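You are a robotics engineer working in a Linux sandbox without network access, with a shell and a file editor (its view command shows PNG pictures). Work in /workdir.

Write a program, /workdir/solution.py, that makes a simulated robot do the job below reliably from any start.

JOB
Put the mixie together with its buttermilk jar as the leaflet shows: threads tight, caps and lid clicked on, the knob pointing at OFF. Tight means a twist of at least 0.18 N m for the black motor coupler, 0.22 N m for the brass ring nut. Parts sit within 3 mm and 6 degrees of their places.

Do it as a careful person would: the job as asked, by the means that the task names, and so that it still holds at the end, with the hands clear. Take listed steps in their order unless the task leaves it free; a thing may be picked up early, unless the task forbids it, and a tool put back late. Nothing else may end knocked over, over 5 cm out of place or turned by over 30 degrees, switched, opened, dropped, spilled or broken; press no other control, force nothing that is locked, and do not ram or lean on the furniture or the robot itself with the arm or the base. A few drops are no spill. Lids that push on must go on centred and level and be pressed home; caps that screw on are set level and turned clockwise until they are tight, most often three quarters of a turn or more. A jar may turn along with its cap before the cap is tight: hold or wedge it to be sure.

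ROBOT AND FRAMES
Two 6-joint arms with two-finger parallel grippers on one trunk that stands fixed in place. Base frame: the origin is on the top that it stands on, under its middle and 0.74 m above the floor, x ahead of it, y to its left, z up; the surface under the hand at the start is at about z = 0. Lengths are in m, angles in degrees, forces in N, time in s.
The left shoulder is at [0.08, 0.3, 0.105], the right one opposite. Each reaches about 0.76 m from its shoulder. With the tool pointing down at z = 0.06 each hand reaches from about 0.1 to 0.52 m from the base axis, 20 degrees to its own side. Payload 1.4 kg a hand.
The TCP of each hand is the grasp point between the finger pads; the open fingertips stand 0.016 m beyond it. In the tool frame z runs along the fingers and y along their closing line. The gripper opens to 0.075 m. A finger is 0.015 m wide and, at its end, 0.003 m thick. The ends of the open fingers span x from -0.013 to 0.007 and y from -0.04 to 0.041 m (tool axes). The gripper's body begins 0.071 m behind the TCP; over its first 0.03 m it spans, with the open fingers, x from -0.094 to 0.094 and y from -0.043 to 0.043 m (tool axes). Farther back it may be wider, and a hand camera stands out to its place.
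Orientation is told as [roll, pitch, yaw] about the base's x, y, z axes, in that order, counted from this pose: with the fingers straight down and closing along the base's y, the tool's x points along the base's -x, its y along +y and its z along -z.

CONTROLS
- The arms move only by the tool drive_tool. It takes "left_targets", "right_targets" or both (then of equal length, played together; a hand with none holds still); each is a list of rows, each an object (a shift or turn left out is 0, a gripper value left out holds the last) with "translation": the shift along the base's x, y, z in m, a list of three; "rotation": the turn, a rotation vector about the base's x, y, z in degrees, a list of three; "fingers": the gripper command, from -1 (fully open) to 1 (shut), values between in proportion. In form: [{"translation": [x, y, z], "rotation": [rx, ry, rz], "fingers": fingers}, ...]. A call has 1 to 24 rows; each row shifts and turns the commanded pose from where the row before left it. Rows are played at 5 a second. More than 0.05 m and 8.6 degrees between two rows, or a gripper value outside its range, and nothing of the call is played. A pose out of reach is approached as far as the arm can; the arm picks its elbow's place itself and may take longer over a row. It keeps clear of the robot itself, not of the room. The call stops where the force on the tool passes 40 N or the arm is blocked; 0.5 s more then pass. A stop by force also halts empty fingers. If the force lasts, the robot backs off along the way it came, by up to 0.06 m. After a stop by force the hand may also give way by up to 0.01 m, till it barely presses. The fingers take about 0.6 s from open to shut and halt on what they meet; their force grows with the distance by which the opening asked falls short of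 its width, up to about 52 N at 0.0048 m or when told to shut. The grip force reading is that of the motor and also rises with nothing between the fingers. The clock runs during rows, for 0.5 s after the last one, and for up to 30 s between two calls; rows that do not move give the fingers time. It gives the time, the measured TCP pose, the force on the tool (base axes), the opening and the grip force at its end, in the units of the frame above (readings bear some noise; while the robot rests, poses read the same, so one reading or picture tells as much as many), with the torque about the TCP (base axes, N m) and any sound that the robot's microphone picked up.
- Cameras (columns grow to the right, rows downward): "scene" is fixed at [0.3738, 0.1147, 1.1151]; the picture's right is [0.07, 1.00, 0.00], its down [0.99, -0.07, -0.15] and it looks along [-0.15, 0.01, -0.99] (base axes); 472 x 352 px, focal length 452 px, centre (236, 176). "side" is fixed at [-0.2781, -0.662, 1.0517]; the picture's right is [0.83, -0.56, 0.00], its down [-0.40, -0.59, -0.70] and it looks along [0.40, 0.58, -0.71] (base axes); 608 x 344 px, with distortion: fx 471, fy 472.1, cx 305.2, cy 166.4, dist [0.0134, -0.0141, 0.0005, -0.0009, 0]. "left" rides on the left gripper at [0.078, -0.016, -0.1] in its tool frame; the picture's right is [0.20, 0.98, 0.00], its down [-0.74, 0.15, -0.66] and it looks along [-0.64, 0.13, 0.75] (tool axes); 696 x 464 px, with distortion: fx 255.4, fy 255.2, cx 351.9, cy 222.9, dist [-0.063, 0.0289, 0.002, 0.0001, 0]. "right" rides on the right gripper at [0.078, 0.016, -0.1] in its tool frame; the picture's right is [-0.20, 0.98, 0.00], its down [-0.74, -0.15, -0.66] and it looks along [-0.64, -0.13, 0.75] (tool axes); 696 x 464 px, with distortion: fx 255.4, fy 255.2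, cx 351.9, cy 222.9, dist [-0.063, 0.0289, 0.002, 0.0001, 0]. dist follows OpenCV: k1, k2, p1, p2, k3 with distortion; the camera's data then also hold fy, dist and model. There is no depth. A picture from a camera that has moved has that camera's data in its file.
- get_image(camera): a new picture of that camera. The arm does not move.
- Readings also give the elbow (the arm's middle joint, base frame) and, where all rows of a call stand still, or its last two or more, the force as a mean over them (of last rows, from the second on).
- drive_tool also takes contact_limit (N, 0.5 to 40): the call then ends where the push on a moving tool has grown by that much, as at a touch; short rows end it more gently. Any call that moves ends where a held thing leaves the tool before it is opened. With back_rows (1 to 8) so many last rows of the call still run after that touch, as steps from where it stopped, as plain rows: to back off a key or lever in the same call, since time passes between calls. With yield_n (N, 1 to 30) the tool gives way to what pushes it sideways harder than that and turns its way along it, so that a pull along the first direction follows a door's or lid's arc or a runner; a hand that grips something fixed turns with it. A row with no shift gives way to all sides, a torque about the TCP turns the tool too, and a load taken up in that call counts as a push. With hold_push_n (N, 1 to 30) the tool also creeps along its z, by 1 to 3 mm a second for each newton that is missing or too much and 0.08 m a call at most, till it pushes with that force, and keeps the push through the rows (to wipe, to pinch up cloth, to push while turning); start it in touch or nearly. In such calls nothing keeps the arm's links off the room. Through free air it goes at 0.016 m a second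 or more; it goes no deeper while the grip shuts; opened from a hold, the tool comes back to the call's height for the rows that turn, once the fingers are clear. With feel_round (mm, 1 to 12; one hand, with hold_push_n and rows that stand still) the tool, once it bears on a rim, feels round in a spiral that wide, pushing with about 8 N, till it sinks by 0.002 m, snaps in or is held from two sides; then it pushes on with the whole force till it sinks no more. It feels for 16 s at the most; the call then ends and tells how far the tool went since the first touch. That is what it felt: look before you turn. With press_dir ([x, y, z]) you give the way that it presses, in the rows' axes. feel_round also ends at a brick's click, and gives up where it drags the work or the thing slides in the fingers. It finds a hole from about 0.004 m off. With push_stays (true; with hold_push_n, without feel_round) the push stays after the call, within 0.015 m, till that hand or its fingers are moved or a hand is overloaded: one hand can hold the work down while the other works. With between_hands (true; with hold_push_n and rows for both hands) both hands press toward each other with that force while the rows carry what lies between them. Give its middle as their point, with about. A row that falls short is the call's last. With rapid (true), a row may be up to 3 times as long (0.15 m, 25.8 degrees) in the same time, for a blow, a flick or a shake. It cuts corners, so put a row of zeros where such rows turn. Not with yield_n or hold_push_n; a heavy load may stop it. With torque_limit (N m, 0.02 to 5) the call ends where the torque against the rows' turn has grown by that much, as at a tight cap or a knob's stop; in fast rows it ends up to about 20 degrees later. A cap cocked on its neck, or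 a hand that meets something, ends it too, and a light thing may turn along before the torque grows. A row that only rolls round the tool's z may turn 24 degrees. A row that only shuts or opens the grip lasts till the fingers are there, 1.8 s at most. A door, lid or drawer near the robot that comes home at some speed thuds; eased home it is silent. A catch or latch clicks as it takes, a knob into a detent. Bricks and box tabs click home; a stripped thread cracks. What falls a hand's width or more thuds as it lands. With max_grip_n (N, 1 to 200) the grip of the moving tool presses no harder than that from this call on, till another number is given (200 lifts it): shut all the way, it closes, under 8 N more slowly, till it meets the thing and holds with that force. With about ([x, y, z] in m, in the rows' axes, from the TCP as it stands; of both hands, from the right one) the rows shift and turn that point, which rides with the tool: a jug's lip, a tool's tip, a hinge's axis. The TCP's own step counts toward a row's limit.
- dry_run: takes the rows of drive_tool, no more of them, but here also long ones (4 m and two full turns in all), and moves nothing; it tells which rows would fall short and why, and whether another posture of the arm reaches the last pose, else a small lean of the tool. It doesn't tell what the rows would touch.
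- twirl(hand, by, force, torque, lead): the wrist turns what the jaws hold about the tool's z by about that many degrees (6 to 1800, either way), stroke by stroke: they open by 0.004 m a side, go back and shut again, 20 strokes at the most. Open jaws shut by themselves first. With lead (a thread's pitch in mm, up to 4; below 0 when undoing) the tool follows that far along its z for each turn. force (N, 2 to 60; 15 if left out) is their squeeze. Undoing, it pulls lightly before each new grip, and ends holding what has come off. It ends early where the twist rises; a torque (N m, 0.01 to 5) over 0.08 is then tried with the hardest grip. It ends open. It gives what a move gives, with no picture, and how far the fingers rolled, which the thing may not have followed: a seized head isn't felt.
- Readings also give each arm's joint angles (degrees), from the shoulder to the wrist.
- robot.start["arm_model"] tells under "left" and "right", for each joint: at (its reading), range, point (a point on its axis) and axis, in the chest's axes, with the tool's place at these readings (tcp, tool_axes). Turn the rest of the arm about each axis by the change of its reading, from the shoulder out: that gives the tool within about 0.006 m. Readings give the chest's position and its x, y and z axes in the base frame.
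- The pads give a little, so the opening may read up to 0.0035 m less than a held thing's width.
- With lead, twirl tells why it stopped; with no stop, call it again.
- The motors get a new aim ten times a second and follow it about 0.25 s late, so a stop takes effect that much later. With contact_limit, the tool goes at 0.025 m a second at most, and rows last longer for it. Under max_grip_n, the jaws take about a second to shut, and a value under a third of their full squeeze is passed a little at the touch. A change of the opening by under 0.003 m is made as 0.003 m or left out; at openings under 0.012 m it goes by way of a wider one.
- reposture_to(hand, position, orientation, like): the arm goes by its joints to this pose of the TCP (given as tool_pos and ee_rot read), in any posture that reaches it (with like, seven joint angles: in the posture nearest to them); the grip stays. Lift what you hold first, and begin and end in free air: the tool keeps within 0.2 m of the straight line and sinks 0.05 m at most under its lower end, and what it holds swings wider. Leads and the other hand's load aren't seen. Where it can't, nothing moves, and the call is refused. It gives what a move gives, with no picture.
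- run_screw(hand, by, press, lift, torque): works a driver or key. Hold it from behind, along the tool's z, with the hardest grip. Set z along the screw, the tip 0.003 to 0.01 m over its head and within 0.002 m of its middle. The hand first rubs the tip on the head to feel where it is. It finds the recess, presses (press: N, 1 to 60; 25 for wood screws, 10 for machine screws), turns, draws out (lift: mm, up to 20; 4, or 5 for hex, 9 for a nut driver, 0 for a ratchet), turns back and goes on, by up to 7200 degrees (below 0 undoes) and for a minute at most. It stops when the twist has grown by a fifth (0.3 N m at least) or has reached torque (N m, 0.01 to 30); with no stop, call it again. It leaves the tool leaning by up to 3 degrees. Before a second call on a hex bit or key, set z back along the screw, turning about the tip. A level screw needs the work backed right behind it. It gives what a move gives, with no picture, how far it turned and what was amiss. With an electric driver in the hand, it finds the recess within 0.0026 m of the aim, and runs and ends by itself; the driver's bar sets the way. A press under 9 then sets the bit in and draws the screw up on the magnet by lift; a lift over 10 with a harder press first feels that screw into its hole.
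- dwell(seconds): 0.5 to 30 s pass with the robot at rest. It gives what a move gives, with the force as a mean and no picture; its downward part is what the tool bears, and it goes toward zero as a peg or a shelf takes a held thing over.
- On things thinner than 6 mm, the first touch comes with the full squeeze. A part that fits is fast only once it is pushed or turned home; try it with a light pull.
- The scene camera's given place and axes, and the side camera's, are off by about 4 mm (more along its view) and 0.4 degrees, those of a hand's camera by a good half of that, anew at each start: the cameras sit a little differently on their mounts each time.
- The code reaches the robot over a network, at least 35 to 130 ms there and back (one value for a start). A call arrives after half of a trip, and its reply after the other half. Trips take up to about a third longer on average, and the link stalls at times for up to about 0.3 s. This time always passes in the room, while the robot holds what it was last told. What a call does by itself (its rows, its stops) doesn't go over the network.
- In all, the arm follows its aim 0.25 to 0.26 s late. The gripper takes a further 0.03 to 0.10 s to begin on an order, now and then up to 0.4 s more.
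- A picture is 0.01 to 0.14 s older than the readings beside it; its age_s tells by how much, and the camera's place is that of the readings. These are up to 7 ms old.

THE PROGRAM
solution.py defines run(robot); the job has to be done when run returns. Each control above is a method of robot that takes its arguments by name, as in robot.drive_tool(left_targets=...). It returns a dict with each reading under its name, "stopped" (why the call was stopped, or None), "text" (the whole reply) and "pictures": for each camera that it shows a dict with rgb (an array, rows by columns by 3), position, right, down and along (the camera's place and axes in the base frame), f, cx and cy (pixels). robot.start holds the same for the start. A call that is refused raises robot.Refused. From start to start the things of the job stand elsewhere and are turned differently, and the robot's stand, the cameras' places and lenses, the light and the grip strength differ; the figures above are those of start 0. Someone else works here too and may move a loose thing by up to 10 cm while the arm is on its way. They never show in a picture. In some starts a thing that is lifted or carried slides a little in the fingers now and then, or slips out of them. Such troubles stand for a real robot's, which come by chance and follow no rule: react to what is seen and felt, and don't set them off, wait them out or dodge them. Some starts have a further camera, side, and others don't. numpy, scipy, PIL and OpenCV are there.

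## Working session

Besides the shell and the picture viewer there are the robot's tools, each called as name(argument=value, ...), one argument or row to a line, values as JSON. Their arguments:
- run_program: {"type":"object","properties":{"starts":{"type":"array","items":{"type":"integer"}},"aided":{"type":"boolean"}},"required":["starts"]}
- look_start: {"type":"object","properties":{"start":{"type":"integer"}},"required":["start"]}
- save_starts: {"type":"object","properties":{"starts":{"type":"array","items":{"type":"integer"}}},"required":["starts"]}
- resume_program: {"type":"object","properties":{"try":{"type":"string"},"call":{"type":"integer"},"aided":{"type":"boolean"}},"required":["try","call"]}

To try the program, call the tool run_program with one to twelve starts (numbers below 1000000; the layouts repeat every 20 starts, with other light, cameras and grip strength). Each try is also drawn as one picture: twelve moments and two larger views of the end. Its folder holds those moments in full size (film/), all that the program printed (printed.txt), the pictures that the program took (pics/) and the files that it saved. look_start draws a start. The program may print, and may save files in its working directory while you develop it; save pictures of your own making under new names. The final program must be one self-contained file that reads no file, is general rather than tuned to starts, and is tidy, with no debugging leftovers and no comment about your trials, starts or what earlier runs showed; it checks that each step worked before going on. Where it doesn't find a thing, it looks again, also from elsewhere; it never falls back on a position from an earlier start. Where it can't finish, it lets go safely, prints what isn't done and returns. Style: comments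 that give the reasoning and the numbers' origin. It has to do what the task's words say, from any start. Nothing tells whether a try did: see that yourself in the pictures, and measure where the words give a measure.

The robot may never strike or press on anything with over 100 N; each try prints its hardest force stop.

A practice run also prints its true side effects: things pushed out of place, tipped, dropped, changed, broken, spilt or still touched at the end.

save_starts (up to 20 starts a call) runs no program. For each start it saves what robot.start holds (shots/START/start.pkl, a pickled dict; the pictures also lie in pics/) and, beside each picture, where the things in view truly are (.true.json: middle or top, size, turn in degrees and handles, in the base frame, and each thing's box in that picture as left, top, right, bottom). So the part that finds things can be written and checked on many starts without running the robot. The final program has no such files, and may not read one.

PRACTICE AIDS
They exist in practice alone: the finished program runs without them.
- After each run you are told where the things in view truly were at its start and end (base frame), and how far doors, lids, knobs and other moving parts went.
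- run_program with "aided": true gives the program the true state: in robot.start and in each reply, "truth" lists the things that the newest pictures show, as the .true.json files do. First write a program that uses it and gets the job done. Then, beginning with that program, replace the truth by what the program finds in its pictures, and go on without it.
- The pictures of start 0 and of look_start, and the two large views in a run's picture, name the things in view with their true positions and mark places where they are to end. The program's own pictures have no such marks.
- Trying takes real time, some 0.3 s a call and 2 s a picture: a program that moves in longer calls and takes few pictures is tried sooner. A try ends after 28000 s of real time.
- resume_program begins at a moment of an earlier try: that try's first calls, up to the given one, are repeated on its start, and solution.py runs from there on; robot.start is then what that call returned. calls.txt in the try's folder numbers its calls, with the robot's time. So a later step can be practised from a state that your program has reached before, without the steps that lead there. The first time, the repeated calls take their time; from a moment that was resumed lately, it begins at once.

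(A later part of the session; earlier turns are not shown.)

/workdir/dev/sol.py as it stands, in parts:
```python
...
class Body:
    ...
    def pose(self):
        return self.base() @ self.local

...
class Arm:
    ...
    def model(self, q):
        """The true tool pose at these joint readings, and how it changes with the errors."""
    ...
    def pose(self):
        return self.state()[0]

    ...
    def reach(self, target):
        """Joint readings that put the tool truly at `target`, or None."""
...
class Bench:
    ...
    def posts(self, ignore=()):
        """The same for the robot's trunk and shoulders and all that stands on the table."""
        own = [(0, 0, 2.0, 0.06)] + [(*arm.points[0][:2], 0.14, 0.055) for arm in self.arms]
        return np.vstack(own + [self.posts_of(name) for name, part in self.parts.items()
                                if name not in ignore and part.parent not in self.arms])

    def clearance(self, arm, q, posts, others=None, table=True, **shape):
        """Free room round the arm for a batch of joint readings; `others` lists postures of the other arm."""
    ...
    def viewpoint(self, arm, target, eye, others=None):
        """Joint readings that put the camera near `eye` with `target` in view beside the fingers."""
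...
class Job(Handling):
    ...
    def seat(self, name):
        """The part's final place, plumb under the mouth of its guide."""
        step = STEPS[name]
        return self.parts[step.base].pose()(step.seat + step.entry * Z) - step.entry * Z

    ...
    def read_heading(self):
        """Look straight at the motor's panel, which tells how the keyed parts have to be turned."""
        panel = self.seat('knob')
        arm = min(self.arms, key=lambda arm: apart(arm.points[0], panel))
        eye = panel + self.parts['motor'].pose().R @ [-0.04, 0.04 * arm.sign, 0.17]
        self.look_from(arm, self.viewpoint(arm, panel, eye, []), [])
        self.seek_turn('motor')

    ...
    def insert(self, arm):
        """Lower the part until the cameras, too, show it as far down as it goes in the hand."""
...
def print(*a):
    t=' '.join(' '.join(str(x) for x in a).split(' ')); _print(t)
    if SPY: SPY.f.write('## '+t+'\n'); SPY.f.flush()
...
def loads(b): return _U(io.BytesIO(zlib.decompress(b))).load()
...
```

run_program(
  starts=[133,135,142,143,145,148,149,150,151,152,154,157],
  aided=true,
)

```text
start 133: the program ran to its end; ended at 1450 s after 829 calls; force stops 0; side effects: none; picture: runs/030_start133/film.png
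truly, at the start (base frame, m): mixie motor middle [0.327, 0.094, 0.059], turned -87.0 degrees; grey drip shield middle [0.236, -0.07, 0.008], turned -97.0 degrees; jar spindle middle [0.215, -0.229, 0.042], turned -97.0 degrees; black jar foot middle [0.237, 0.482, 0.037], turned -86.0 degrees; red seal middle [0.233, 0.307, 0.015], turned -86.0 degrees; steel mixie jar middle [0.406, 0.464, 0.038], turned -86.0 degrees; orange spacer middle [0.323, 0.314, 0.016], turned -86.0 degrees; wavy whipper middle [0.313, -0.176, 0.01], turned -97.0 degrees; black motor coupler middle [0.226, -0.149, 0.014], turned -97.0 degrees; brass ring nut middle [0.325, -0.087, 0.01], turned -97.0 degrees; blue spindle cap middle [0.301, -0.265, 0.013], turned -97.0 degrees; white jar lid middle [0.428, -0.141, 0.018], turned -97.0 degrees; red lid stopper middle [0.414, -0.29, 0.015], turned -97.0 degrees; speed knob middle [0.417, 0.321, 0.013], turned -86.0 degrees; dark green tray middle [0.336, -0.189, 0.007], turned -97.0 degrees; teal tray middle [0.335, 0.415, 0.011], turned -86.0 degrees
truly, at the end (base frame, m): mixie motor middle [0.245, 0.125, 0.059], turned -88.0 degrees; grey drip shield middle [0.275, 0.126, 0.104], turned -68.0 degrees; jar spindle middle [0.275, 0.126, 0.157], turned -57.0 degrees; black jar foot middle [0.273, 0.123, 0.133], turned 152.0 degrees; red seal middle [0.275, 0.125, 0.145], turned -155.0 degrees; steel mixie jar middle [0.276, 0.105, 0.182], turned -86.0 degrees; orange spacer middle [0.275, 0.126, 0.169], turned -103.0 degrees; wavy whipper middle [0.275, 0.126, 0.179], turned -73.0 degrees; black motor coupler middle [0.275, 0.126, 0.117], turned -79.0 degrees; brass ring nut middle [0.274, 0.126, 0.157], turned -102.0 degrees;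 blue spindle cap middle [0.275, 0.126, 0.194], turned -44.0 degrees; white jar lid middle [0.274, 0.126, 0.224], turned -86.0 degrees; red lid stopper middle [0.274, 0.126, 0.24], turned -35.0 degrees; speed knob middle [0.417, 0.321, 0.013], turned -86.0 degrees; teal tray middle [0.335, 0.415, 0.011], turned -86.0 degrees; mixie leaflet middle [0.644, 0.11, 0.133], turned -90.0 degrees
jar: the jar slipped out of the fingers
knob: a pose is out of the left arm's reach
knob: a pose is out of the left arm's reach
knob: a pose is out of the left arm's reach
knob: a pose is out of the left arm's reach
knob: a pose is out of the right arm's reach
knob: a pose is out of the right arm's reach
knob: a pose is out of the right arm's reach
knob: a pose is out of the right arm's reach
GAVE UP a pose is out of the right arm's reach
The left hand is not put away: a pose is out of the right arm's reach.
The right hand is not put away: a pose is out of the right arm's reach.
real 2338 cpu 198

start 135: the program ran to its end; ended at 1492 s after 863 calls; force stops 0; side effects: none; picture: runs/030_start135/film.png
truly, at the start (base frame, m): mixie motor middle [0.296, 0.122, 0.059], turned -86.0 degrees; grey drip shield middle [0.235, -0.058, 0.008], turned -89.0 degrees; jar spindle middle [0.239, -0.218, 0.042], turned -89.0 degrees; black jar foot middle [0.253, 0.478, 0.037], turned -89.0 degrees; red seal middle [0.238, 0.302, 0.015], turned -89.0 degrees; steel mixie jar middle [0.421, 0.449, 0.038], turned -89.0 degrees; orange spacer middle [0.328, 0.304, 0.016], turned -89.0 degrees; wavy whipper middle [0.327, -0.151, 0.01], turned -89.0 degrees; black motor coupler middle [0.237, -0.138, 0.014], turned -89.0 degrees; brass ring nut middle [0.325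, -0.061, 0.01], turned -89.0 degrees; blue spindle cap middle [0.329, -0.241, 0.013], turned -89.0 degrees; white jar lid middle [0.436, -0.098, 0.018], turned -89.0 degrees; red lid stopper middle [0.444, -0.248, 0.015], turned -89.0 degrees; speed knob middle [0.423, 0.305, 0.013], turned -89.0 degrees; teal tray middle [0.347, 0.404, 0.011], turned -89.0 degrees; dark green tray middle [0.352, -0.16, 0.007], turned -89.0 degrees
truly, at the end (base frame, m): mixie motor middle [0.296, 0.122, 0.059], turned -86.0 degrees; grey drip shield middle [0.326, 0.124, 0.104], turned -56.0 degrees; jar spindle middle [0.326, 0.124, 0.157], turned -54.0 degrees; black jar foot middle [0.325, 0.121, 0.133], turned 154.0 degrees; red seal middle [0.327, 0.123, 0.145], turned -140.0 degrees; steel mixie jar middle [0.329, 0.101, 0.182], turned -84.0 degrees; orange spacer middle [0.326, 0.123, 0.169], turned -122.0 degrees; wavy whipper middle [0.326, 0.123, 0.179], turned -55.0 degrees; black motor coupler middle [0.326, 0.124, 0.117], turned -71.0 degrees; brass ring nut middle [0.326, 0.123, 0.157], turned -75.0 degrees; blue spindle cap middle [0.326, 0.124, 0.194], turned -56.0 degrees; white jar lid middle [0.327, 0.122, 0.224], turned -75.0 degrees; red lid stopper middle [0.327, 0.122, 0.24], turned -21.0 degrees; speed knob middle [0.214, 0.115, 0.051], turned -86.0 degrees; dishcloth middle [0.156, -0.497, 0.019], its own corners [[0.114, -0.474, 0.001], [0.111, -0.553, 0.007], [0.253, -0.544, 0.002], [0.3, -0.422, 0.001]], 27% lying open; teal tray middle [0.347, 0.404, 0.011], turned -89.0 degrees
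coupler: the coupler was moved
jar: the jar is not home
DONE
real 2481 cpu 216

start 142: the program ran to its end; ended at 1530 s after 882 calls; force stops 0; side effects: none; picture: runs/030_start142/film.png
truly, at the start (base frame, m): mixie motor middle [0.311, 0.114, 0.059], turned -99.0 degrees; grey drip shield middle [0.238, -0.062, 0.008], turned -91.0 degrees; jar spindle middle [0.235, -0.222, 0.042], turned -91.0 degrees; black jar foot middle [0.232, 0.497, 0.037], turned -87.0 degrees; red seal middle [0.225, 0.321, 0.015], turned -87.0 degrees; steel mixie jar middle [0.401, 0.476, 0.038], turned -87.0 degrees; orange spacer middle [0.315, 0.326, 0.016], turned -87.0 degrees; wavy whipper middle [0.326, -0.158, 0.01], turned -91.0 degrees; black motor coupler middle [0.237, -0.142, 0.014], turned -91.0 degrees; brass ring nut middle [0.328, -0.069, 0.01], turned -91.0 degrees; blue spindle cap middle [0.325, -0.248, 0.013], turned -91.0 degrees; white jar lid middle [0.437, -0.111, 0.018], turned -91.0 degrees; red lid stopper middle [0.439, -0.261, 0.015], turned -91.0 degrees; speed knob middle [0.41, 0.332, 0.013], turned -87.0 degrees; dark green tray middle [0.351, -0.169, 0.007], turned -91.0 degrees; teal tray middle [0.329, 0.427, 0.011], turned -87.0 degrees
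truly, at the end (base frame, m): mixie motor middle [0.311, 0.114, 0.059], turned -99.0 degrees; grey drip shield middle [0.34, 0.11, 0.104], turned -60.0 degrees; jar spindle middle [0.34, 0.109, 0.157], turned -52.0 degrees; black jar foot middle [0.339, 0.107, 0.133], turned 140.0 degrees; red seal middle [0.34, 0.109, 0.145], turned -159.0 degrees; steel mixie jar middle [0.338, 0.087, 0.182], turned -98.0 degrees; orange spacer middle [0.34, 0.109, 0.169], turned -125.0 degrees; wavy whipper middle [0.341, 0.109, 0.179], turned -63.0 degrees; black motor coupler middle [0.341, 0.109, 0.117], turned -55.0 degrees; brass ring nut middle [0.34, 0.109, 0.157], turned -79.0 degrees; blue spindle cap middle [0.34, 0.109, 0.194], turned -60.0 degrees; white jar lid middle [0.341, 0.108, 0.224], turned -94.0 degrees; red lid stopper middle [0.341, 0.108, 0.24], turned -15.0 degrees; speed knob middle [0.229, 0.127, 0.051], turned -99.0 degrees; dishcloth middle [0.156, -0.497, 0.019], its own corners [[0.114, -0.474, 0.001], [0.111, -0.553, 0.007], [0.253, -0.544, 0.002], [0.3, -0.422, 0.001]], 27% lying open; teal tray middle [0.329, 0.427, 0.011], turned -87.0 degrees
jar: the jar is not home
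cap: the cap does not enter its place
DONE
real 2658 cpu 220

start 143: the program ran to its end; ended at 1479 s after 806 calls; force stops 0; side effects: none; picture: runs/030_start143/film.png
truly, at the start (base frame, m): mixie motor middle [0.305, 0.099, 0.059], turned -90.0 degrees; grey drip shield middle [0.238, -0.063, 0.008], turned -93.0 degrees; jar spindle middle [0.23, -0.222, 0.042], turned -93.0 degrees; black jar foot middle [0.233, 0.467, 0.037], turned -91.0 degrees; red seal middle [0.213, 0.292, 0.015], turned -91.0 degrees; steel mixie jar middle [0.4, 0.433, 0.038], turned -91.0 degrees; orange spacer middle [0.303, 0.291, 0.016], turned -91.0 degrees; wavy whipper middle [0.323, -0.162, 0.01], turned -93.0 degrees; black motor coupler middle [0.234, -0.142, 0.014], turned -93.0 degrees; brass ring nut middle [0.327, -0.072, 0.01], turned -93.0 degrees; blue spindle cap middle [0.318, -0.252, 0.013], turned -93.0 degrees; white jar lid middle [0.435, -0.118, 0.018], turned -93.0 degrees; red lid stopper middle [0.433, -0.268, 0.015], turned -93.0 degrees; speed knob middle [0.398, 0.289, 0.013], turned -91.0 degrees; teal tray middle [0.324, 0.39, 0.011], turned -91.0 degrees; dark green tray middle [0.347, -0.173, 0.007], turned -93.0 degrees
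truly, at the end (base frame, m): mixie motor middle [0.305, 0.099, 0.059], turned -90.0 degrees; grey drip shield middle [0.335, 0.099, 0.104], turned -64.0 degrees; black jar foot middle [0.333, 0.097, 0.133], turned 150.0 degrees; red seal middle [0.334, 0.099, 0.145], turned -170.0 degrees; steel mixie jar middle [0.335, 0.078, 0.182], turned -87.0 degrees; orange spacer middle [0.335, 0.099, 0.169], turned -126.0 degrees; wavy whipper middle [0.335, 0.099, 0.179], turned -58.0 degrees; black motor coupler middle [0.335, 0.099, 0.117], turned -58.0 degrees; brass ring nut middle [0.335, 0.099, 0.157], turned -98.0 degrees; blue spindle cap middle [0.335, 0.099, 0.194], turned -65.0 degrees; white jar lid middle [0.334, 0.099, 0.224], turned -96.0 degrees; red lid stopper middle [0.334, 0.099, 0.24], turned -17.0 degrees; speed knob middle [0.222, 0.099, 0.051], turned -90.0 degrees; dishcloth middle [0.156, -0.497, 0.019], its own corners [[0.114, -0.474, 0.001], [0.111, -0.553, 0.007], [0.253, -0.544, 0.002], [0.3, -0.422, 0.001]], 27% lying open; teal tray middle [0.324, 0.39, 0.011], turned -91.0 degrees; dark green tray middle [0.347, -0.173, 0.007], turned -93.0 degrees
whipper: the whipper was moved
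DONE
real 2352 cpu 215

start 145: the program ran to its end; ended at 1484 s after 850 calls; force stops 0; side effects: none; picture: runs/030_start145/film.png
truly, at the start (base frame, m): mixie motor middle [0.27, 0.007, 0.059], turned -95.0 degrees; grey drip shield middle [0.236, -0.159, 0.008], turned -92.0 degrees; jar spindle middle [0.231, -0.319, 0.042], turned -92.0 degrees; black jar foot middle [0.24, 0.357, 0.037], turned -92.0 degrees; red seal middle [0.217, 0.183, 0.015], turned -92.0 degrees; steel mixie jar middle [0.406, 0.321, 0.038], turned -92.0 degrees; orange spacer middle [0.307, 0.18, 0.016], turned -92.0 degrees; wavy whipper middle [0.323, -0.257, 0.01], turned -92.0 degrees; black motor coupler middle [0.234, -0.239, 0.014], turned -92.0 degrees; brass ring nut middle [0.326, -0.167, 0.01], turned -92.0 degrees; blue spindle cap middle [0.32, -0.347, 0.013], turned -92.0 degrees; white jar lid middle [0.435, -0.21, 0.018], turned -92.0 degrees; red lid stopper middle [0.435, -0.36, 0.015], turned -92.0 degrees; speed knob middle [0.402, 0.178, 0.013], turned -92.0 degrees; dark green tray middle [0.348, -0.268, 0.007], turned -92.0 degrees; teal tray middle [0.33, 0.28, 0.011], turned -92.0 degrees
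truly, at the end (base frame, m): mixie motor middle [0.27, 0.007, 0.059], turned -95.0 degrees; grey drip shield middle [0.299, 0.004, 0.104], turned -50.0 degrees; jar spindle middle [0.299, 0.004, 0.157], turned -3.0 degrees; black jar foot middle [0.299, 0.002, 0.133], turned 145.0 degrees; red seal middle [0.3, 0.004, 0.145], turned -120.0 degrees; steel mixie jar middle [0.297, -0.017, 0.182], turned -96.0 degrees; orange spacer middle [0.3, 0.004, 0.169], turned -120.0 degrees; wavy whipper middle [0.3, 0.004, 0.179], turned -49.0 degrees; black motor coupler middle [0.3, 0.004, 0.117], turned -45.0 degrees; brass ring nut middle [0.3, 0.004, 0.157], turned -73.0 degrees; blue spindle cap middle [0.299, 0.004, 0.194], turned -27.0 degrees; white jar lid middle [0.299, 0.004, 0.224], turned -52.0 degrees; red lid stopper middle [0.299, 0.004, 0.24], turned -28.0 degrees; speed knob middle [0.187, 0.013, 0.051], turned -95.0 degrees; dishcloth middle [0.156, -0.597, 0.019], its own corners [[0.114, -0.574, 0.001], [0.111, -0.653, 0.007], [0.253, -0.644, 0.002], [0.3, -0.522, 0.001]], 27% lying open; teal tray middle [0.33, 0.28, 0.011], turned -92.0 degrees
DONE
real 2495 cpu 200

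start 148: the program ran to its end; ended at 1627 s after 1063 calls; force stops 0; side effects: none; picture: runs/030_start148/film.png
truly, at the start (base frame, m): mixie motor middle [0.287, 0.0, 0.059], turned -89.0 degrees; grey drip shield middle [0.226, -0.17, 0.008], turned -87.0 degrees; jar spindle middle [0.235, -0.329, 0.042], turned -87.0 degrees; black jar foot middle [0.212, 0.348, 0.037], turned -81.0 degrees; red seal middle [0.221, 0.172, 0.015], turned -81.0 degrees; steel mixie jar middle [0.383, 0.342, 0.038], turned -81.0 degrees; orange spacer middle [0.31, 0.185, 0.016], turned -81.0 degrees; wavy whipper middle [0.321, -0.26, 0.01], turned -87.0 degrees; black motor coupler middle [0.23, -0.25, 0.014], turned -87.0 degrees; brass ring nut middle [0.316, -0.17, 0.01], turned -87.0 degrees; blue spindle cap middle [0.326, -0.35, 0.013], turned -87.0 degrees; white jar lid middle [0.428, -0.204, 0.018], turned -87.0 degrees; red lid stopper middle [0.441, -0.353, 0.015], turned -87.0 degrees; speed knob middle [0.404, 0.2, 0.013], turned -81.0 degrees; dark green tray middle [0.346, -0.268, 0.007], turned -87.0 degrees; teal tray middle [0.315, 0.287, 0.011], turned -81.0 degrees
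truly, at the end (base frame, m): mixie motor middle [0.287, 0.0, 0.059], turned -89.0 degrees; grey drip shield middle [0.317, 0.0, 0.104], turned -74.0 degrees; jar spindle middle [0.316, 0.0, 0.157], turned -1.0 degrees; black jar foot middle [0.315, -0.002, 0.133], turned 150.0 degrees; steel mixie jar middle [0.319, -0.021, 0.182], turned -87.0 degrees; orange spacer middle [0.317, 0.0, 0.169], turned -107.0 degrees; wavy whipper middle [0.317, 0.0, 0.179], turned -47.0 degrees; black motor coupler middle [0.317, 0.0, 0.117], turned -40.0 degrees; brass ring nut middle [0.317, 0.0, 0.157], turned -59.0 degrees; blue spindle cap middle [0.316, 0.0, 0.194], turned -26.0 degrees; white jar lid middle [0.318, 0.0, 0.224], turned -54.0 degrees; red lid stopper middle [0.318, 0.0, 0.24], turned -32.0 degrees; speed knob middle [0.204, -0.002, 0.051], turned -91.0 degrees; dishcloth middle [0.156, -0.597, 0.019], its own corners [[0.114, -0.574, 0.001], [0.111, -0.653, 0.007], [0.253, -0.644, 0.002], [0.3, -0.522, 0.001]], 27% lying open; teal tray middle [0.315, 0.287, 0.011], turned -81.0 degrees; dark green tray middle [0.347, -0.268, 0.007], turned -87.0 degrees
DONE
real 2888 cpu 213

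start 149: the program ran to its end; ended at 1401 s after 810 calls; force stops 0; side effects: none; picture: runs/030_start149/film.png
truly, at the start (base frame, m): mixie motor middle [0.277, 0.11, 0.059], turned -92.0 degrees; grey drip shield middle [0.242, -0.065, 0.008], turned -90.0 degrees; jar spindle middle [0.242, -0.225, 0.042], turned -90.0 degrees; black jar foot middle [0.227, 0.48, 0.037], turned -85.0 degrees; red seal middle [0.223, 0.304, 0.015], turned -85.0 degrees; steel mixie jar middle [0.396, 0.462, 0.038], turned -85.0 degrees; orange spacer middle [0.313, 0.311, 0.016], turned -85.0 degrees; wavy whipper middle [0.332, -0.16, 0.01], turned -90.0 degrees; black motor coupler middle [0.242, -0.145, 0.014], turned -90.0 degrees; brass ring nut middle [0.332, -0.07, 0.01], turned -90.0 degrees; blue spindle cap middle [0.332, -0.25, 0.013], turned -90.0 degrees; white jar lid middle [0.442, -0.11, 0.018], turned -90.0 degrees; red lid stopper middle [0.447, -0.26, 0.015], turned -90.0 degrees; speed knob middle [0.408, 0.318, 0.013], turned -85.0 degrees; teal tray middle [0.325, 0.412, 0.011], turned -85.0 degrees; dark green tray middle [0.357, -0.17, 0.007], turned -90.0 degrees
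truly, at the end (base frame, m): mixie motor middle [0.277, 0.11, 0.059], turned -92.0 degrees; grey drip shield middle [0.307, 0.109, 0.104], turned -62.0 degrees; black jar foot middle [0.306, 0.106, 0.133], turned 148.0 degrees; red seal middle [0.306, 0.109, 0.145], turned -156.0 degrees; steel mixie jar middle [0.307, 0.086, 0.182], turned -90.0 degrees; orange spacer middle [0.307, 0.109, 0.169], turned -127.0 degrees; wavy whipper middle [0.307, 0.109, 0.179], turned -68.0 degrees; black motor coupler middle [0.307, 0.109, 0.117], turned -59.0 degrees; brass ring nut middle [0.307, 0.108, 0.157], turned -97.0 degrees; blue spindle cap middle [0.307, 0.109, 0.194], turned -63.0 degrees; white jar lid middle [0.307, 0.108, 0.224], turned -82.0 degrees; red lid stopper middle [0.307, 0.108, 0.24], turned -36.0 degrees; speed knob middle [0.407, 0.318, 0.013], turned -85.0 degrees; teal tray middle [0.325, 0.412, 0.011], turned -85.0 degrees; dark green tray middle [0.357, -0.17, 0.007], turned -90.0 degrees; mixie leaflet middle [0.65, 0.123, 0.133], turned -90.0 degrees
knob: a pose is out of the left arm's reach
knob: a pose is out of the left arm's reach
knob: a pose is out of the left arm's reach
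knob: a pose is out of the left arm's reach
knob: a pose is out of the left arm's reach
knob: a pose is out of the left arm's reach
knob: a pose is out of the left arm's reach
knob: a pose is out of the left arm's reach
GAVE UP a pose is out of the left arm's reach
The right hand is not put away: a pose is out of the right arm's reach.
real 2177 cpu 186

start 150: the program ran to its end; ended at 1629 s after 914 calls; force stops 0; side effects: none; picture: runs/030_start150/film.png
truly, at the start (base frame, m): mixie motor middle [0.292, 0.101, 0.059], turned -84.0 degrees; grey drip shield middle [0.242, -0.065, 0.008], turned -90.0 degrees; jar spindle middle [0.242, -0.225, 0.042], turned -90.0 degrees; black jar foot middle [0.243, 0.489, 0.037], turned -89.0 degrees; red seal middle [0.23, 0.314, 0.015], turned -89.0 degrees; steel mixie jar middle [0.411, 0.462, 0.038], turned -89.0 degrees; orange spacer middle [0.32, 0.316, 0.016], turned -89.0 degrees; wavy whipper middle [0.332, -0.16, 0.01], turned -90.0 degrees; black motor coupler middle [0.242, -0.145, 0.014], turned -90.0 degrees; brass ring nut middle [0.332, -0.07, 0.01], turned -90.0 degrees; blue spindle cap middle [0.332, -0.25, 0.013], turned -90.0 degrees; white jar lid middle [0.442, -0.11, 0.018], turned -90.0 degrees; red lid stopper middle [0.447, -0.26, 0.015], turned -90.0 degrees; speed knob middle [0.415, 0.319, 0.013], turned -89.0 degrees; teal tray middle [0.337, 0.417, 0.011], turned -89.0 degrees; dark green tray middle [0.357, -0.17, 0.007], turned -90.0 degrees
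truly, at the end (base frame, m): mixie motor middle [0.292, 0.101, 0.059], turned -84.0 degrees; grey drip shield middle [0.322, 0.104, 0.104], turned -63.0 degrees; black jar foot middle [0.321, 0.101, 0.133], turned 156.0 degrees; red seal middle [0.321, 0.104, 0.145], turned -162.0 degrees; steel mixie jar middle [0.325, 0.083, 0.182], turned -82.0 degrees; orange spacer middle [0.322, 0.104, 0.169], turned -129.0 degrees; black motor coupler middle [0.322, 0.104, 0.117], turned -57.0 degrees; brass ring nut middle [0.322, 0.103, 0.157], turned -92.0 degrees; blue spindle cap middle [0.322, 0.104, 0.194], turned -62.0 degrees; white jar lid middle [0.322, 0.104, 0.224], turned -95.0 degrees; red lid stopper middle [0.322, 0.104, 0.24], turned -89.0 degrees; speed knob middle [0.21, 0.092, 0.051], turned -84.0 degrees; dishcloth middle [0.156, -0.497, 0.019], its own corners [[0.114, -0.474, 0.001], [0.111, -0.553, 0.007], [0.253, -0.544, 0.002], [0.3, -0.422, 0.001]], 27% lying open; teal tray middle [0.337, 0.417, 0.011], turned -89.0 degrees; dark green tray middle [0.357, -0.17, 0.007], turned -90.0 degrees
spindle: the spindle is not where it was
spindle: the spindle is not where it was
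whipper: the whipper slipped out of the fingers
stopper: the stopper was moved
DONE
real 2482 cpu 221

start 151: the program ran to its end; ended at 1551 s after 875 calls; force stops 0; side effects: none; picture: runs/030_start151/film.png
truly, at the start (base frame, m): mixie motor middle [0.284, 0.11, 0.059], turned -96.0 degrees; grey drip shield middle [0.242, -0.065, 0.008], turned -90.0 degrees; jar spindle middle [0.242, -0.225, 0.042], turned -90.0 degrees; black jar foot middle [0.265, 0.465, 0.037], turned -90.0 degrees; red seal middle [0.247, 0.29, 0.015], turned -90.0 degrees; steel mixie jar middle [0.432, 0.434, 0.038], turned -90.0 degrees; orange spacer middle [0.337, 0.29, 0.016], turned -90.0 degrees; wavy whipper middle [0.332, -0.16, 0.01], turned -90.0 degrees; black motor coupler middle [0.242, -0.145, 0.014], turned -90.0 degrees; brass ring nut middle [0.332, -0.07, 0.01], turned -90.0 degrees; blue spindle cap middle [0.332, -0.25, 0.013], turned -90.0 degrees; white jar lid middle [0.442, -0.11, 0.018], turned -90.0 degrees; red lid stopper middle [0.447, -0.26, 0.015], turned -90.0 degrees; speed knob middle [0.432, 0.29, 0.013], turned -90.0 degrees; teal tray middle [0.357, 0.39, 0.011], turned -90.0 degrees; dark green tray middle [0.357, -0.17, 0.007], turned -90.0 degrees
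truly, at the end (base frame, m): mixie motor middle [0.284, 0.11, 0.059], turned -96.0 degrees; grey drip shield middle [0.314, 0.107, 0.104], turned -62.0 degrees; black jar foot middle [0.313, 0.104, 0.133], turned 143.0 degrees; red seal middle [0.314, 0.107, 0.145], turned -144.0 degrees; steel mixie jar middle [0.311, 0.086, 0.182], turned -97.0 degrees; orange spacer middle [0.315, 0.107, 0.169], turned -127.0 degrees; wavy whipper middle [0.314, 0.107, 0.179], turned -59.0 degrees; black motor coupler middle [0.314, 0.107, 0.117], turned -57.0 degrees; brass ring nut middle [0.315, 0.106, 0.157], turned -90.0 degrees; white jar lid middle [0.314, 0.107, 0.224], turned -81.0 degrees; red lid stopper middle [0.314, 0.107, 0.24], turned -39.0 degrees; speed knob middle [0.202, 0.119, 0.051], turned -96.0 degrees; dishcloth middle [0.156, -0.497, 0.019], its own corners [[0.114, -0.474, 0.001], [0.111, -0.553, 0.007], [0.253, -0.544, 0.002], [0.3, -0.422, 0.001]], 27% lying open; teal tray middle [0.357, 0.39, 0.011], turned -90.0 degrees; dark green tray middle [0.357, -0.17, 0.007], turned -90.0 degrees
DONE
real 2547 cpu 209

start 152: the program ran to its end; ended at 1647 s after 924 calls; force stops 0; side effects: none; picture: runs/030_start152/film.png
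truly, at the start (base frame, m): mixie motor middle [0.313, 0.104, 0.059], turned -85.0 degrees; grey drip shield middle [0.234, -0.061, 0.008], turned -91.0 degrees; jar spindle middle [0.23, -0.221, 0.042], turned -91.0 degrees; black jar foot middle [0.23, 0.463, 0.037], turned -86.0 degrees; red seal middle [0.224, 0.288, 0.015], turned -86.0 degrees; steel mixie jar middle [0.399, 0.443, 0.038], turned -86.0 degrees; orange spacer middle [0.314, 0.294, 0.016], turned -86.0 degrees; wavy whipper middle [0.322, -0.158, 0.01], turned -91.0 degrees; black motor coupler middle [0.232, -0.141, 0.014], turned -91.0 degrees; brass ring nut middle [0.324, -0.068, 0.01], turned -91.0 degrees; blue spindle cap middle [0.32, -0.248, 0.013], turned -91.0 degrees; white jar lid middle [0.433, -0.111, 0.018], turned -91.0 degrees; red lid stopper middle [0.435, -0.261, 0.015], turned -91.0 degrees; speed knob middle [0.408, 0.3, 0.013], turned -86.0 degrees; teal tray middle [0.327, 0.395, 0.011], turned -86.0 degrees; dark green tray middle [0.347, -0.169, 0.007], turned -91.0 degrees
truly, at the end (base frame, m): mixie motor middle [0.313, 0.104, 0.059], turned -85.0 degrees; grey drip shield middle [0.343, 0.107, 0.104], turned -61.0 degrees; black jar foot middle [0.343, 0.104, 0.133], turned 155.0 degrees; red seal middle [0.343, 0.107, 0.145], turned -147.0 degrees; steel mixie jar middle [0.346, 0.086, 0.182], turned -82.0 degrees; orange spacer middle [0.344, 0.107, 0.169], turned -117.0 degrees; wavy whipper middle [0.344, 0.107, 0.179], turned -63.0 degrees; black motor coupler middle [0.343, 0.107, 0.117], turned -54.0 degrees; brass ring nut middle [0.344, 0.107, 0.157], turned -80.0 degrees; white jar lid middle [0.343, 0.107, 0.224], turned -88.0 degrees; red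 lid stopper middle [0.343, 0.107, 0.24], turned -13.0 degrees; speed knob middle [0.231, 0.097, 0.051], turned -84.0 degrees; dishcloth middle [0.156, -0.497, 0.019], its own corners [[0.114, -0.474, 0.001], [0.111, -0.553, 0.007], [0.253, -0.544, 0.002], [0.3, -0.422, 0.001]], 27% lying open; teal tray middle [0.327, 0.395, 0.011], turned -86.0 degrees; dark green tray middle [0.347, -0.169, 0.007], turned -91.0 degrees
nut: the jar has left its place
lid: the lid was moved
DONE
real 2714 cpu 236

start 154: the program ran to its end; ended at 1581 s after 866 calls; force stops 0; side effects: none; picture: runs/030_start154/film.png
truly, at the start (base frame, m): mixie motor middle [0.316, 0.101, 0.059], turned -89.0 degrees; grey drip shield middle [0.233, -0.058, 0.008], turned -95.0 degrees; jar spindle middle [0.218, -0.217, 0.042], turned -95.0 degrees; black jar foot middle [0.226, 0.466, 0.037], turned -83.0 degrees; red seal middle [0.231, 0.291, 0.015], turned -83.0 degrees; steel mixie jar middle [0.396, 0.457, 0.038], turned -83.0 degrees; orange spacer middle [0.32, 0.302, 0.016], turned -83.0 degrees; wavy whipper middle [0.314, -0.161, 0.01], turned -95.0 degrees; black motor coupler middle [0.226, -0.138, 0.014], turned -95.0 degrees; brass ring nut middle [0.322, -0.071, 0.01], turned -95.0 degrees; blue spindle cap middle [0.306, -0.25, 0.013], turned -95.0 degrees; white jar lid middle [0.428, -0.12, 0.018], turned -95.0 degrees; red lid stopper middle [0.42, -0.27, 0.015], turned -95.0 degrees; speed knob middle [0.415, 0.314, 0.013], turned -83.0 degrees; teal tray middle [0.327, 0.404, 0.011], turned -83.0 degrees; dark green tray middle [0.338, -0.173, 0.007], turned -95.0 degrees
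truly, at the end (base frame, m): mixie motor middle [0.316, 0.101, 0.059], turned -89.0 degrees; grey drip shield middle [0.345, 0.102, 0.104], turned -65.0 degrees; black jar foot middle [0.345, 0.099, 0.133], turned 151.0 degrees; red seal middle [0.345, 0.101, 0.145], turned -144.0 degrees; steel mixie jar middle [0.347, 0.081, 0.182], turned -88.0 degrees; orange spacer middle [0.346, 0.101, 0.169], turned -109.0 degrees; black motor coupler middle [0.346, 0.102, 0.117], turned -74.0 degrees; brass ring nut middle [0.346, 0.101, 0.157], turned -82.0 degrees; blue spindle cap middle [0.346, 0.102, 0.194], turned -64.0 degrees; white jar lid middle [0.346, 0.102, 0.224], turned -95.0 degrees; red lid stopper middle [0.346, 0.102, 0.24], turned -14.0 degrees; speed knob middle [0.233, 0.1, 0.051], turned -87.0 degrees; dishcloth middle [0.156, -0.497, 0.019], its own corners [[0.114, -0.474, 0.001], [0.111, -0.553, 0.007], [0.253, -0.544, 0.002], [0.3, -0.422, 0.001]], 27% lying open; teal tray middle [0.327, 0.404, 0.011], turned -83.0 degrees; dark green tray middle [0.338, -0.173, 0.007], turned -95.0 degrees
DONE
real 2485 cpu 205

start 157: the program ran to its end; ended at 1473 s after 842 calls; force stops 0; side effects: none; picture: runs/030_start157/film.png
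truly, at the start (base frame, m): mixie motor middle [0.305, 0.104, 0.059], turned -92.0 degrees; grey drip shield middle [0.229, -0.068, 0.008], turned -91.0 degrees; jar spindle middle [0.228, -0.228, 0.042], turned -91.0 degrees; black jar foot middle [0.242, 0.468, 0.037], turned -93.0 degrees; red seal middle [0.216, 0.294, 0.015], turned -93.0 degrees; steel mixie jar middle [0.408, 0.429, 0.038], turned -93.0 degrees; orange spacer middle [0.306, 0.29, 0.016], turned -93.0 degrees; wavy whipper middle [0.318, -0.164, 0.01], turned -91.0 degrees; black motor coupler middle [0.228, -0.148, 0.014], turned -91.0 degrees; brass ring nut middle [0.319, -0.074, 0.01], turned -91.0 degrees; blue spindle cap middle [0.317, -0.254, 0.013], turned -91.0 degrees; white jar lid middle [0.429, -0.115, 0.018], turned -91.0 degrees; red lid stopper middle [0.432, -0.265, 0.015], turned -91.0 degrees; speed knob middle [0.401, 0.285, 0.013], turned -93.0 degrees; teal tray middle [0.331, 0.389, 0.011], turned -93.0 degrees; dark green tray middle [0.343, -0.174, 0.007], turned -91.0 degrees
truly, at the end (base frame, m): mixie motor middle [0.305, 0.104, 0.059], turned -92.0 degrees; grey drip shield middle [0.335, 0.104, 0.104], turned -60.0 degrees; black jar foot middle [0.334, 0.101, 0.133], turned 148.0 degrees; red seal middle [0.335, 0.103, 0.145], turned -158.0 degrees; steel mixie jar middle [0.335, 0.082, 0.182], turned -92.0 degrees; orange spacer middle [0.335, 0.103, 0.169], turned -125.0 degrees; wavy whipper middle [0.335, 0.103, 0.179], turned -58.0 degrees; black motor coupler middle [0.335, 0.104, 0.117], turned -57.0 degrees; brass ring nut middle [0.335, 0.103, 0.157], turned -85.0 degrees; blue spindle cap middle [0.335, 0.103, 0.194], turned -61.0 degrees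; white jar lid middle [0.335, 0.103, 0.224], turned -79.0 degrees; red lid stopper middle [0.335, 0.103, 0.24], turned -12.0 degrees; speed knob middle [0.222, 0.107, 0.051], turned -91.0 degrees; dishcloth middle [0.156, -0.497, 0.019], its own corners [[0.114, -0.474, 0.001], [0.111, -0.553, 0.007], [0.253, -0.544, 0.002], [0.3, -0.422, 0.001]], 27% lying open; teal tray middle [0.331, 0.389, 0.011], turned -93.0 degrees; dark green tray middle [0.343, -0.174, 0.007], turned -91.0 degrees
DONE
real 2417 cpu 209
```

```bash
cd /workdir; dev/at 030_start149 "knob: a pose" 9 3 220 1 | cut -c1-220; echo; dev/at 030_start133 "knob: a pose" 6 0 220 1 | cut -c1-220; ls runs/030_start149 runs/030_start133 | grep "state_[78]" | tr '\n' ' '
```

```text
CHECKPOINT stopper down 787 t 1362.1 real 2144
788 r n5 [3.2 5.4 19.2] [4.1 -2.5 0.1] [-0.11] -> [300 101.8 261.3] [2.6 -41.5 56.9] F[0.6 0.7 0.2] T[-0.03 -0.04 0.0] g41.4/0.0
789 r n6 [0 -0 30.4] [0.2 -0.2 -0.1] -> [300.7 101.2 297.8] [2.6 -42.6 56.8] F[-1.4 -2.3 -1.4] T[0.03 -0.02 0.0] g41.4/0.0
look 791 stop:0.79 lid:0.75 fing:0.90 jar:0.84 foot:0.70 moto:0.79 | stopper [303.4 106.7 229.5] tilt[0.7 -0.4] yaw 56.0 rel [-0.1 -1 229.6] TRUE [307 108 230] top 251 tilt 0 yaw 54.0
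HOME? stopper [-0.2 0.1 -0.2] 0.8 0
CHECKPOINT knob 791 t 1366.2 real 2151
## knob: a pose is out of the left arm's reach
792 l n5 [-0.3 1.7 -2.8] [0 0.3 0] -> [273.6 192.3 281.6] [-42.1 -19.1 25.3] F[0.6 -0.6 1.4] T[0.03 0.0 -0.02] g74.8/0.1
793 r n5 [0.3 0.4 1.9] [0 -0.1 -0.4] -> [301.6 102 299] [2.6 -42.6 56.7] F[-1.1 -2.2 -1.7] T[0.03 -0.04 -0.02] g41.4/0.1
CHECKPOINT knob 793 t 1370.3 real 2155

look 817 stop:0.79 lid:0.66 fing:0.89 jar:0.79 foot:0.59 moto:0.74 | stopper [284 121.5 229.9] tilt[1 -0.3] yaw 62.4 rel [-0.4 0.8 229.9] TRUE [274 126 230] top 251 tilt 0 yaw 55.0
HOME? stopper [-0.1 0.1 -0.2] 1.0 0
CHECKPOINT knob 817 t 1429.8 real 2319
## knob: a pose is out of the left arm's reach
state_711.bin state_715.bin state_751.bin state_762.bin state_766.bin state_77.bin state_801.bin state_81.bin state_813.bin state_817.bin state_819.bin state_821.bin state_823.bin state_714.bin state_725.bin state_729.bin state_775.bin state_787.bin state_791.bin state_793.bin state_795.bin state_797.bin state_799.bin state_801.bin state_803.bin state_805.bin 
```

```bash
cd /workdir; cat > /tmp/a.py <<'E'
import sys; sys.path.insert(0,'/workdir/dev')
from ov import *
for f in ('149/state_791','133/state_817'):
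    b,_,_=loads(open(f'/workdir/runs/030_start{f}.bin','rb').read())
    for a in b.arms: print(a.side,np.degrees(a.q))
    panel=b.seat('knob'); arm=b.left; eye = panel + b.parts['motor'].pose().R @ [-0.04, 0.04 * arm.sign, 0.17]
    for k in range(2):
        q=b.viewpoint(arm,panel,eye,[]); p=arm.model(q)[0]; print(np.degrees(q),(p@arm.mount).p*1e3,eye*1e3,round(b.clearance(arm,q,b.posts(),[])*1e3),arm.reach(p))
    try: b.read_heading()
    except Exception as e: print(' < '.join(f'{f.name}' for f in traceback.extract_tb(e.__traceback__)[::-1]),e)
print(np.degrees(arm.limits))
E
python3 /tmp/a.py; tail -12 runs/030_start149/calls.log | cut -c1-170;  dev/at 030_start133 "out of the right" 5 0 170 1 | cut -c1-170
```

```text
left [  2.4 -25.4  98.3  70.1  61.2  30.1]
right [58.4 30.  31.1 76.2 88.5  1.2]
[ 11.1 -25.3 130.9  78.7  72.1  62.5] [142.5 148.  237.7] [151.6 151.6 213. ] 33 [ 0.2 -0.4  2.3  1.4  1.3  1.1]
[ 11.2 -25.5 131.1  78.7  71.9  63.3] [143.3 147.1 237.4] [151.6 151.6 213. ] 33 [ 0.2 -0.4  2.3  1.4  1.3  1.1]
lean_to < make_way < look_from < read_heading < <module> a pose is out of the left arm's reach
left [ -6.4 -31.  102.2  76.8  57.   32. ]
right [63.9 29.7 31.3 75.3 89.9  2.6]
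[  3.1 -31.7 129.7  81.2  67.2  50.8] [118.4 172.3 259.7] [130.1 155.4 213.4] 32 [ 0.1 -0.6  2.3  1.4  1.2  0.9]
[  3.2 -32.  129.7  81.1  67.4  51. ] [118.2 172.1 259.6] [130.1 155.4 213.4] 32 [ 0.1 -0.6  2.3  1.4  1.2  0.9]
lean_to < make_way < look_from < read_heading < <module> a pose is out of the left arm's reach
[[-146.5  171.5]
 [ -86.5  116.5]
 [  24.   173.5]
 [ -86.5   86.5]
 [   3.5  176.5]
 [-116.5  116.5]]
805 t1390.5 drive r n5 [0.9 1.4 0.3] [-0.2 0.1 0.] -> [305.5 106.5 296.2] [2.6 -42.1 56.7] F[-1.4 -0.8 -1.1] T[0.06 0.04 -0.01] g41.4/0.1
#  CHECKPOINT knob 805 t 1390.5 real 2169
## knob: a pose is out of the left arm's reach
## GAVE UP a pose is out of the left arm's reach
806 t1392.3 drive l n5 [-0.3 0.3 0.] [-0. 0.1 0.] -> [271.7 196.9 279.9] [-42.1 -19.3 25.4] F[1.0 -1.0 2.1] T[-0.01 0.02 0.02] g74.8/0.0
807 t1393.9 drive r n5 [-0.2 -0.6 -15.1] [-2.5 1.6 -0.] -> [304.6 106.3 279.3] [2.5 -38.7 56.8] F[0.3 0.1 -0.3] T[0.01 0.02 -0.02] g41.4/0.0
808 t1398.1 drive l n18 [-23.3 325.2 -62.4] [31.3 21.8 40.1] -> [247.9 520.7 215.2] [0.4 -21.8 48.5] F[-1.0 -1.0 -0.2] T[0.01 -0.02 0.02] g74.8/0.1
#  rest [-1.7 -0.6 -1.6]
809 t1399.7 drive l n5 [-1.4 -0.5 -1.3] [-0.2 -0.3 -0.1] -> [246.7 520.9 214.1] [0.4 -21.6 48.6] F[0.1 0.1 1.8] T[-0.03 -0.01 0.03] g74.8/0.1
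810 t1401.2 drive r n5 [-0.4 0.7 -12.4] [-2. 1.2 -0.] -> [303.4 105.4 273.5] [2.5 -37.2 56.6] F[-0.4 -0.4 -0.1] T[0.02 0.0 0.03] g41.4/0.1
## The right hand is not put away: a pose is out of the right arm's reach.
## real 2177 cpu 186
822 l n5 [0 0 0] [0 0 0] -> [242.5 209.6 277.2] [-43.4 -11.8 33.4] F[0.0 0.0 0.5] T[0.0 0.0 0.0] g75.0/0.0
823 r n5 [1.2 1.9 3.2] [0.4 -0.1 -0] -> [267.8 126.9 309.1] [2.7 -44.4 60.2] F[-0.4 -1.1 0.3] T[0.02 -0.02 0.02] g42.2/0.1
CHECKPOINT knob 823 t 1440.7 real 2329
## knob: a pose is out of the left arm's reach
824 l n5 [0 0 0] [0 0 0] -> [242.5 209.6 277.2] [-43.4 -11.8 33.4] F[-0.4 0.6 -0.1] T[0.01 0.01 0.02] g75.0/0.0
## knob: a pose is out of the right arm's reach
```

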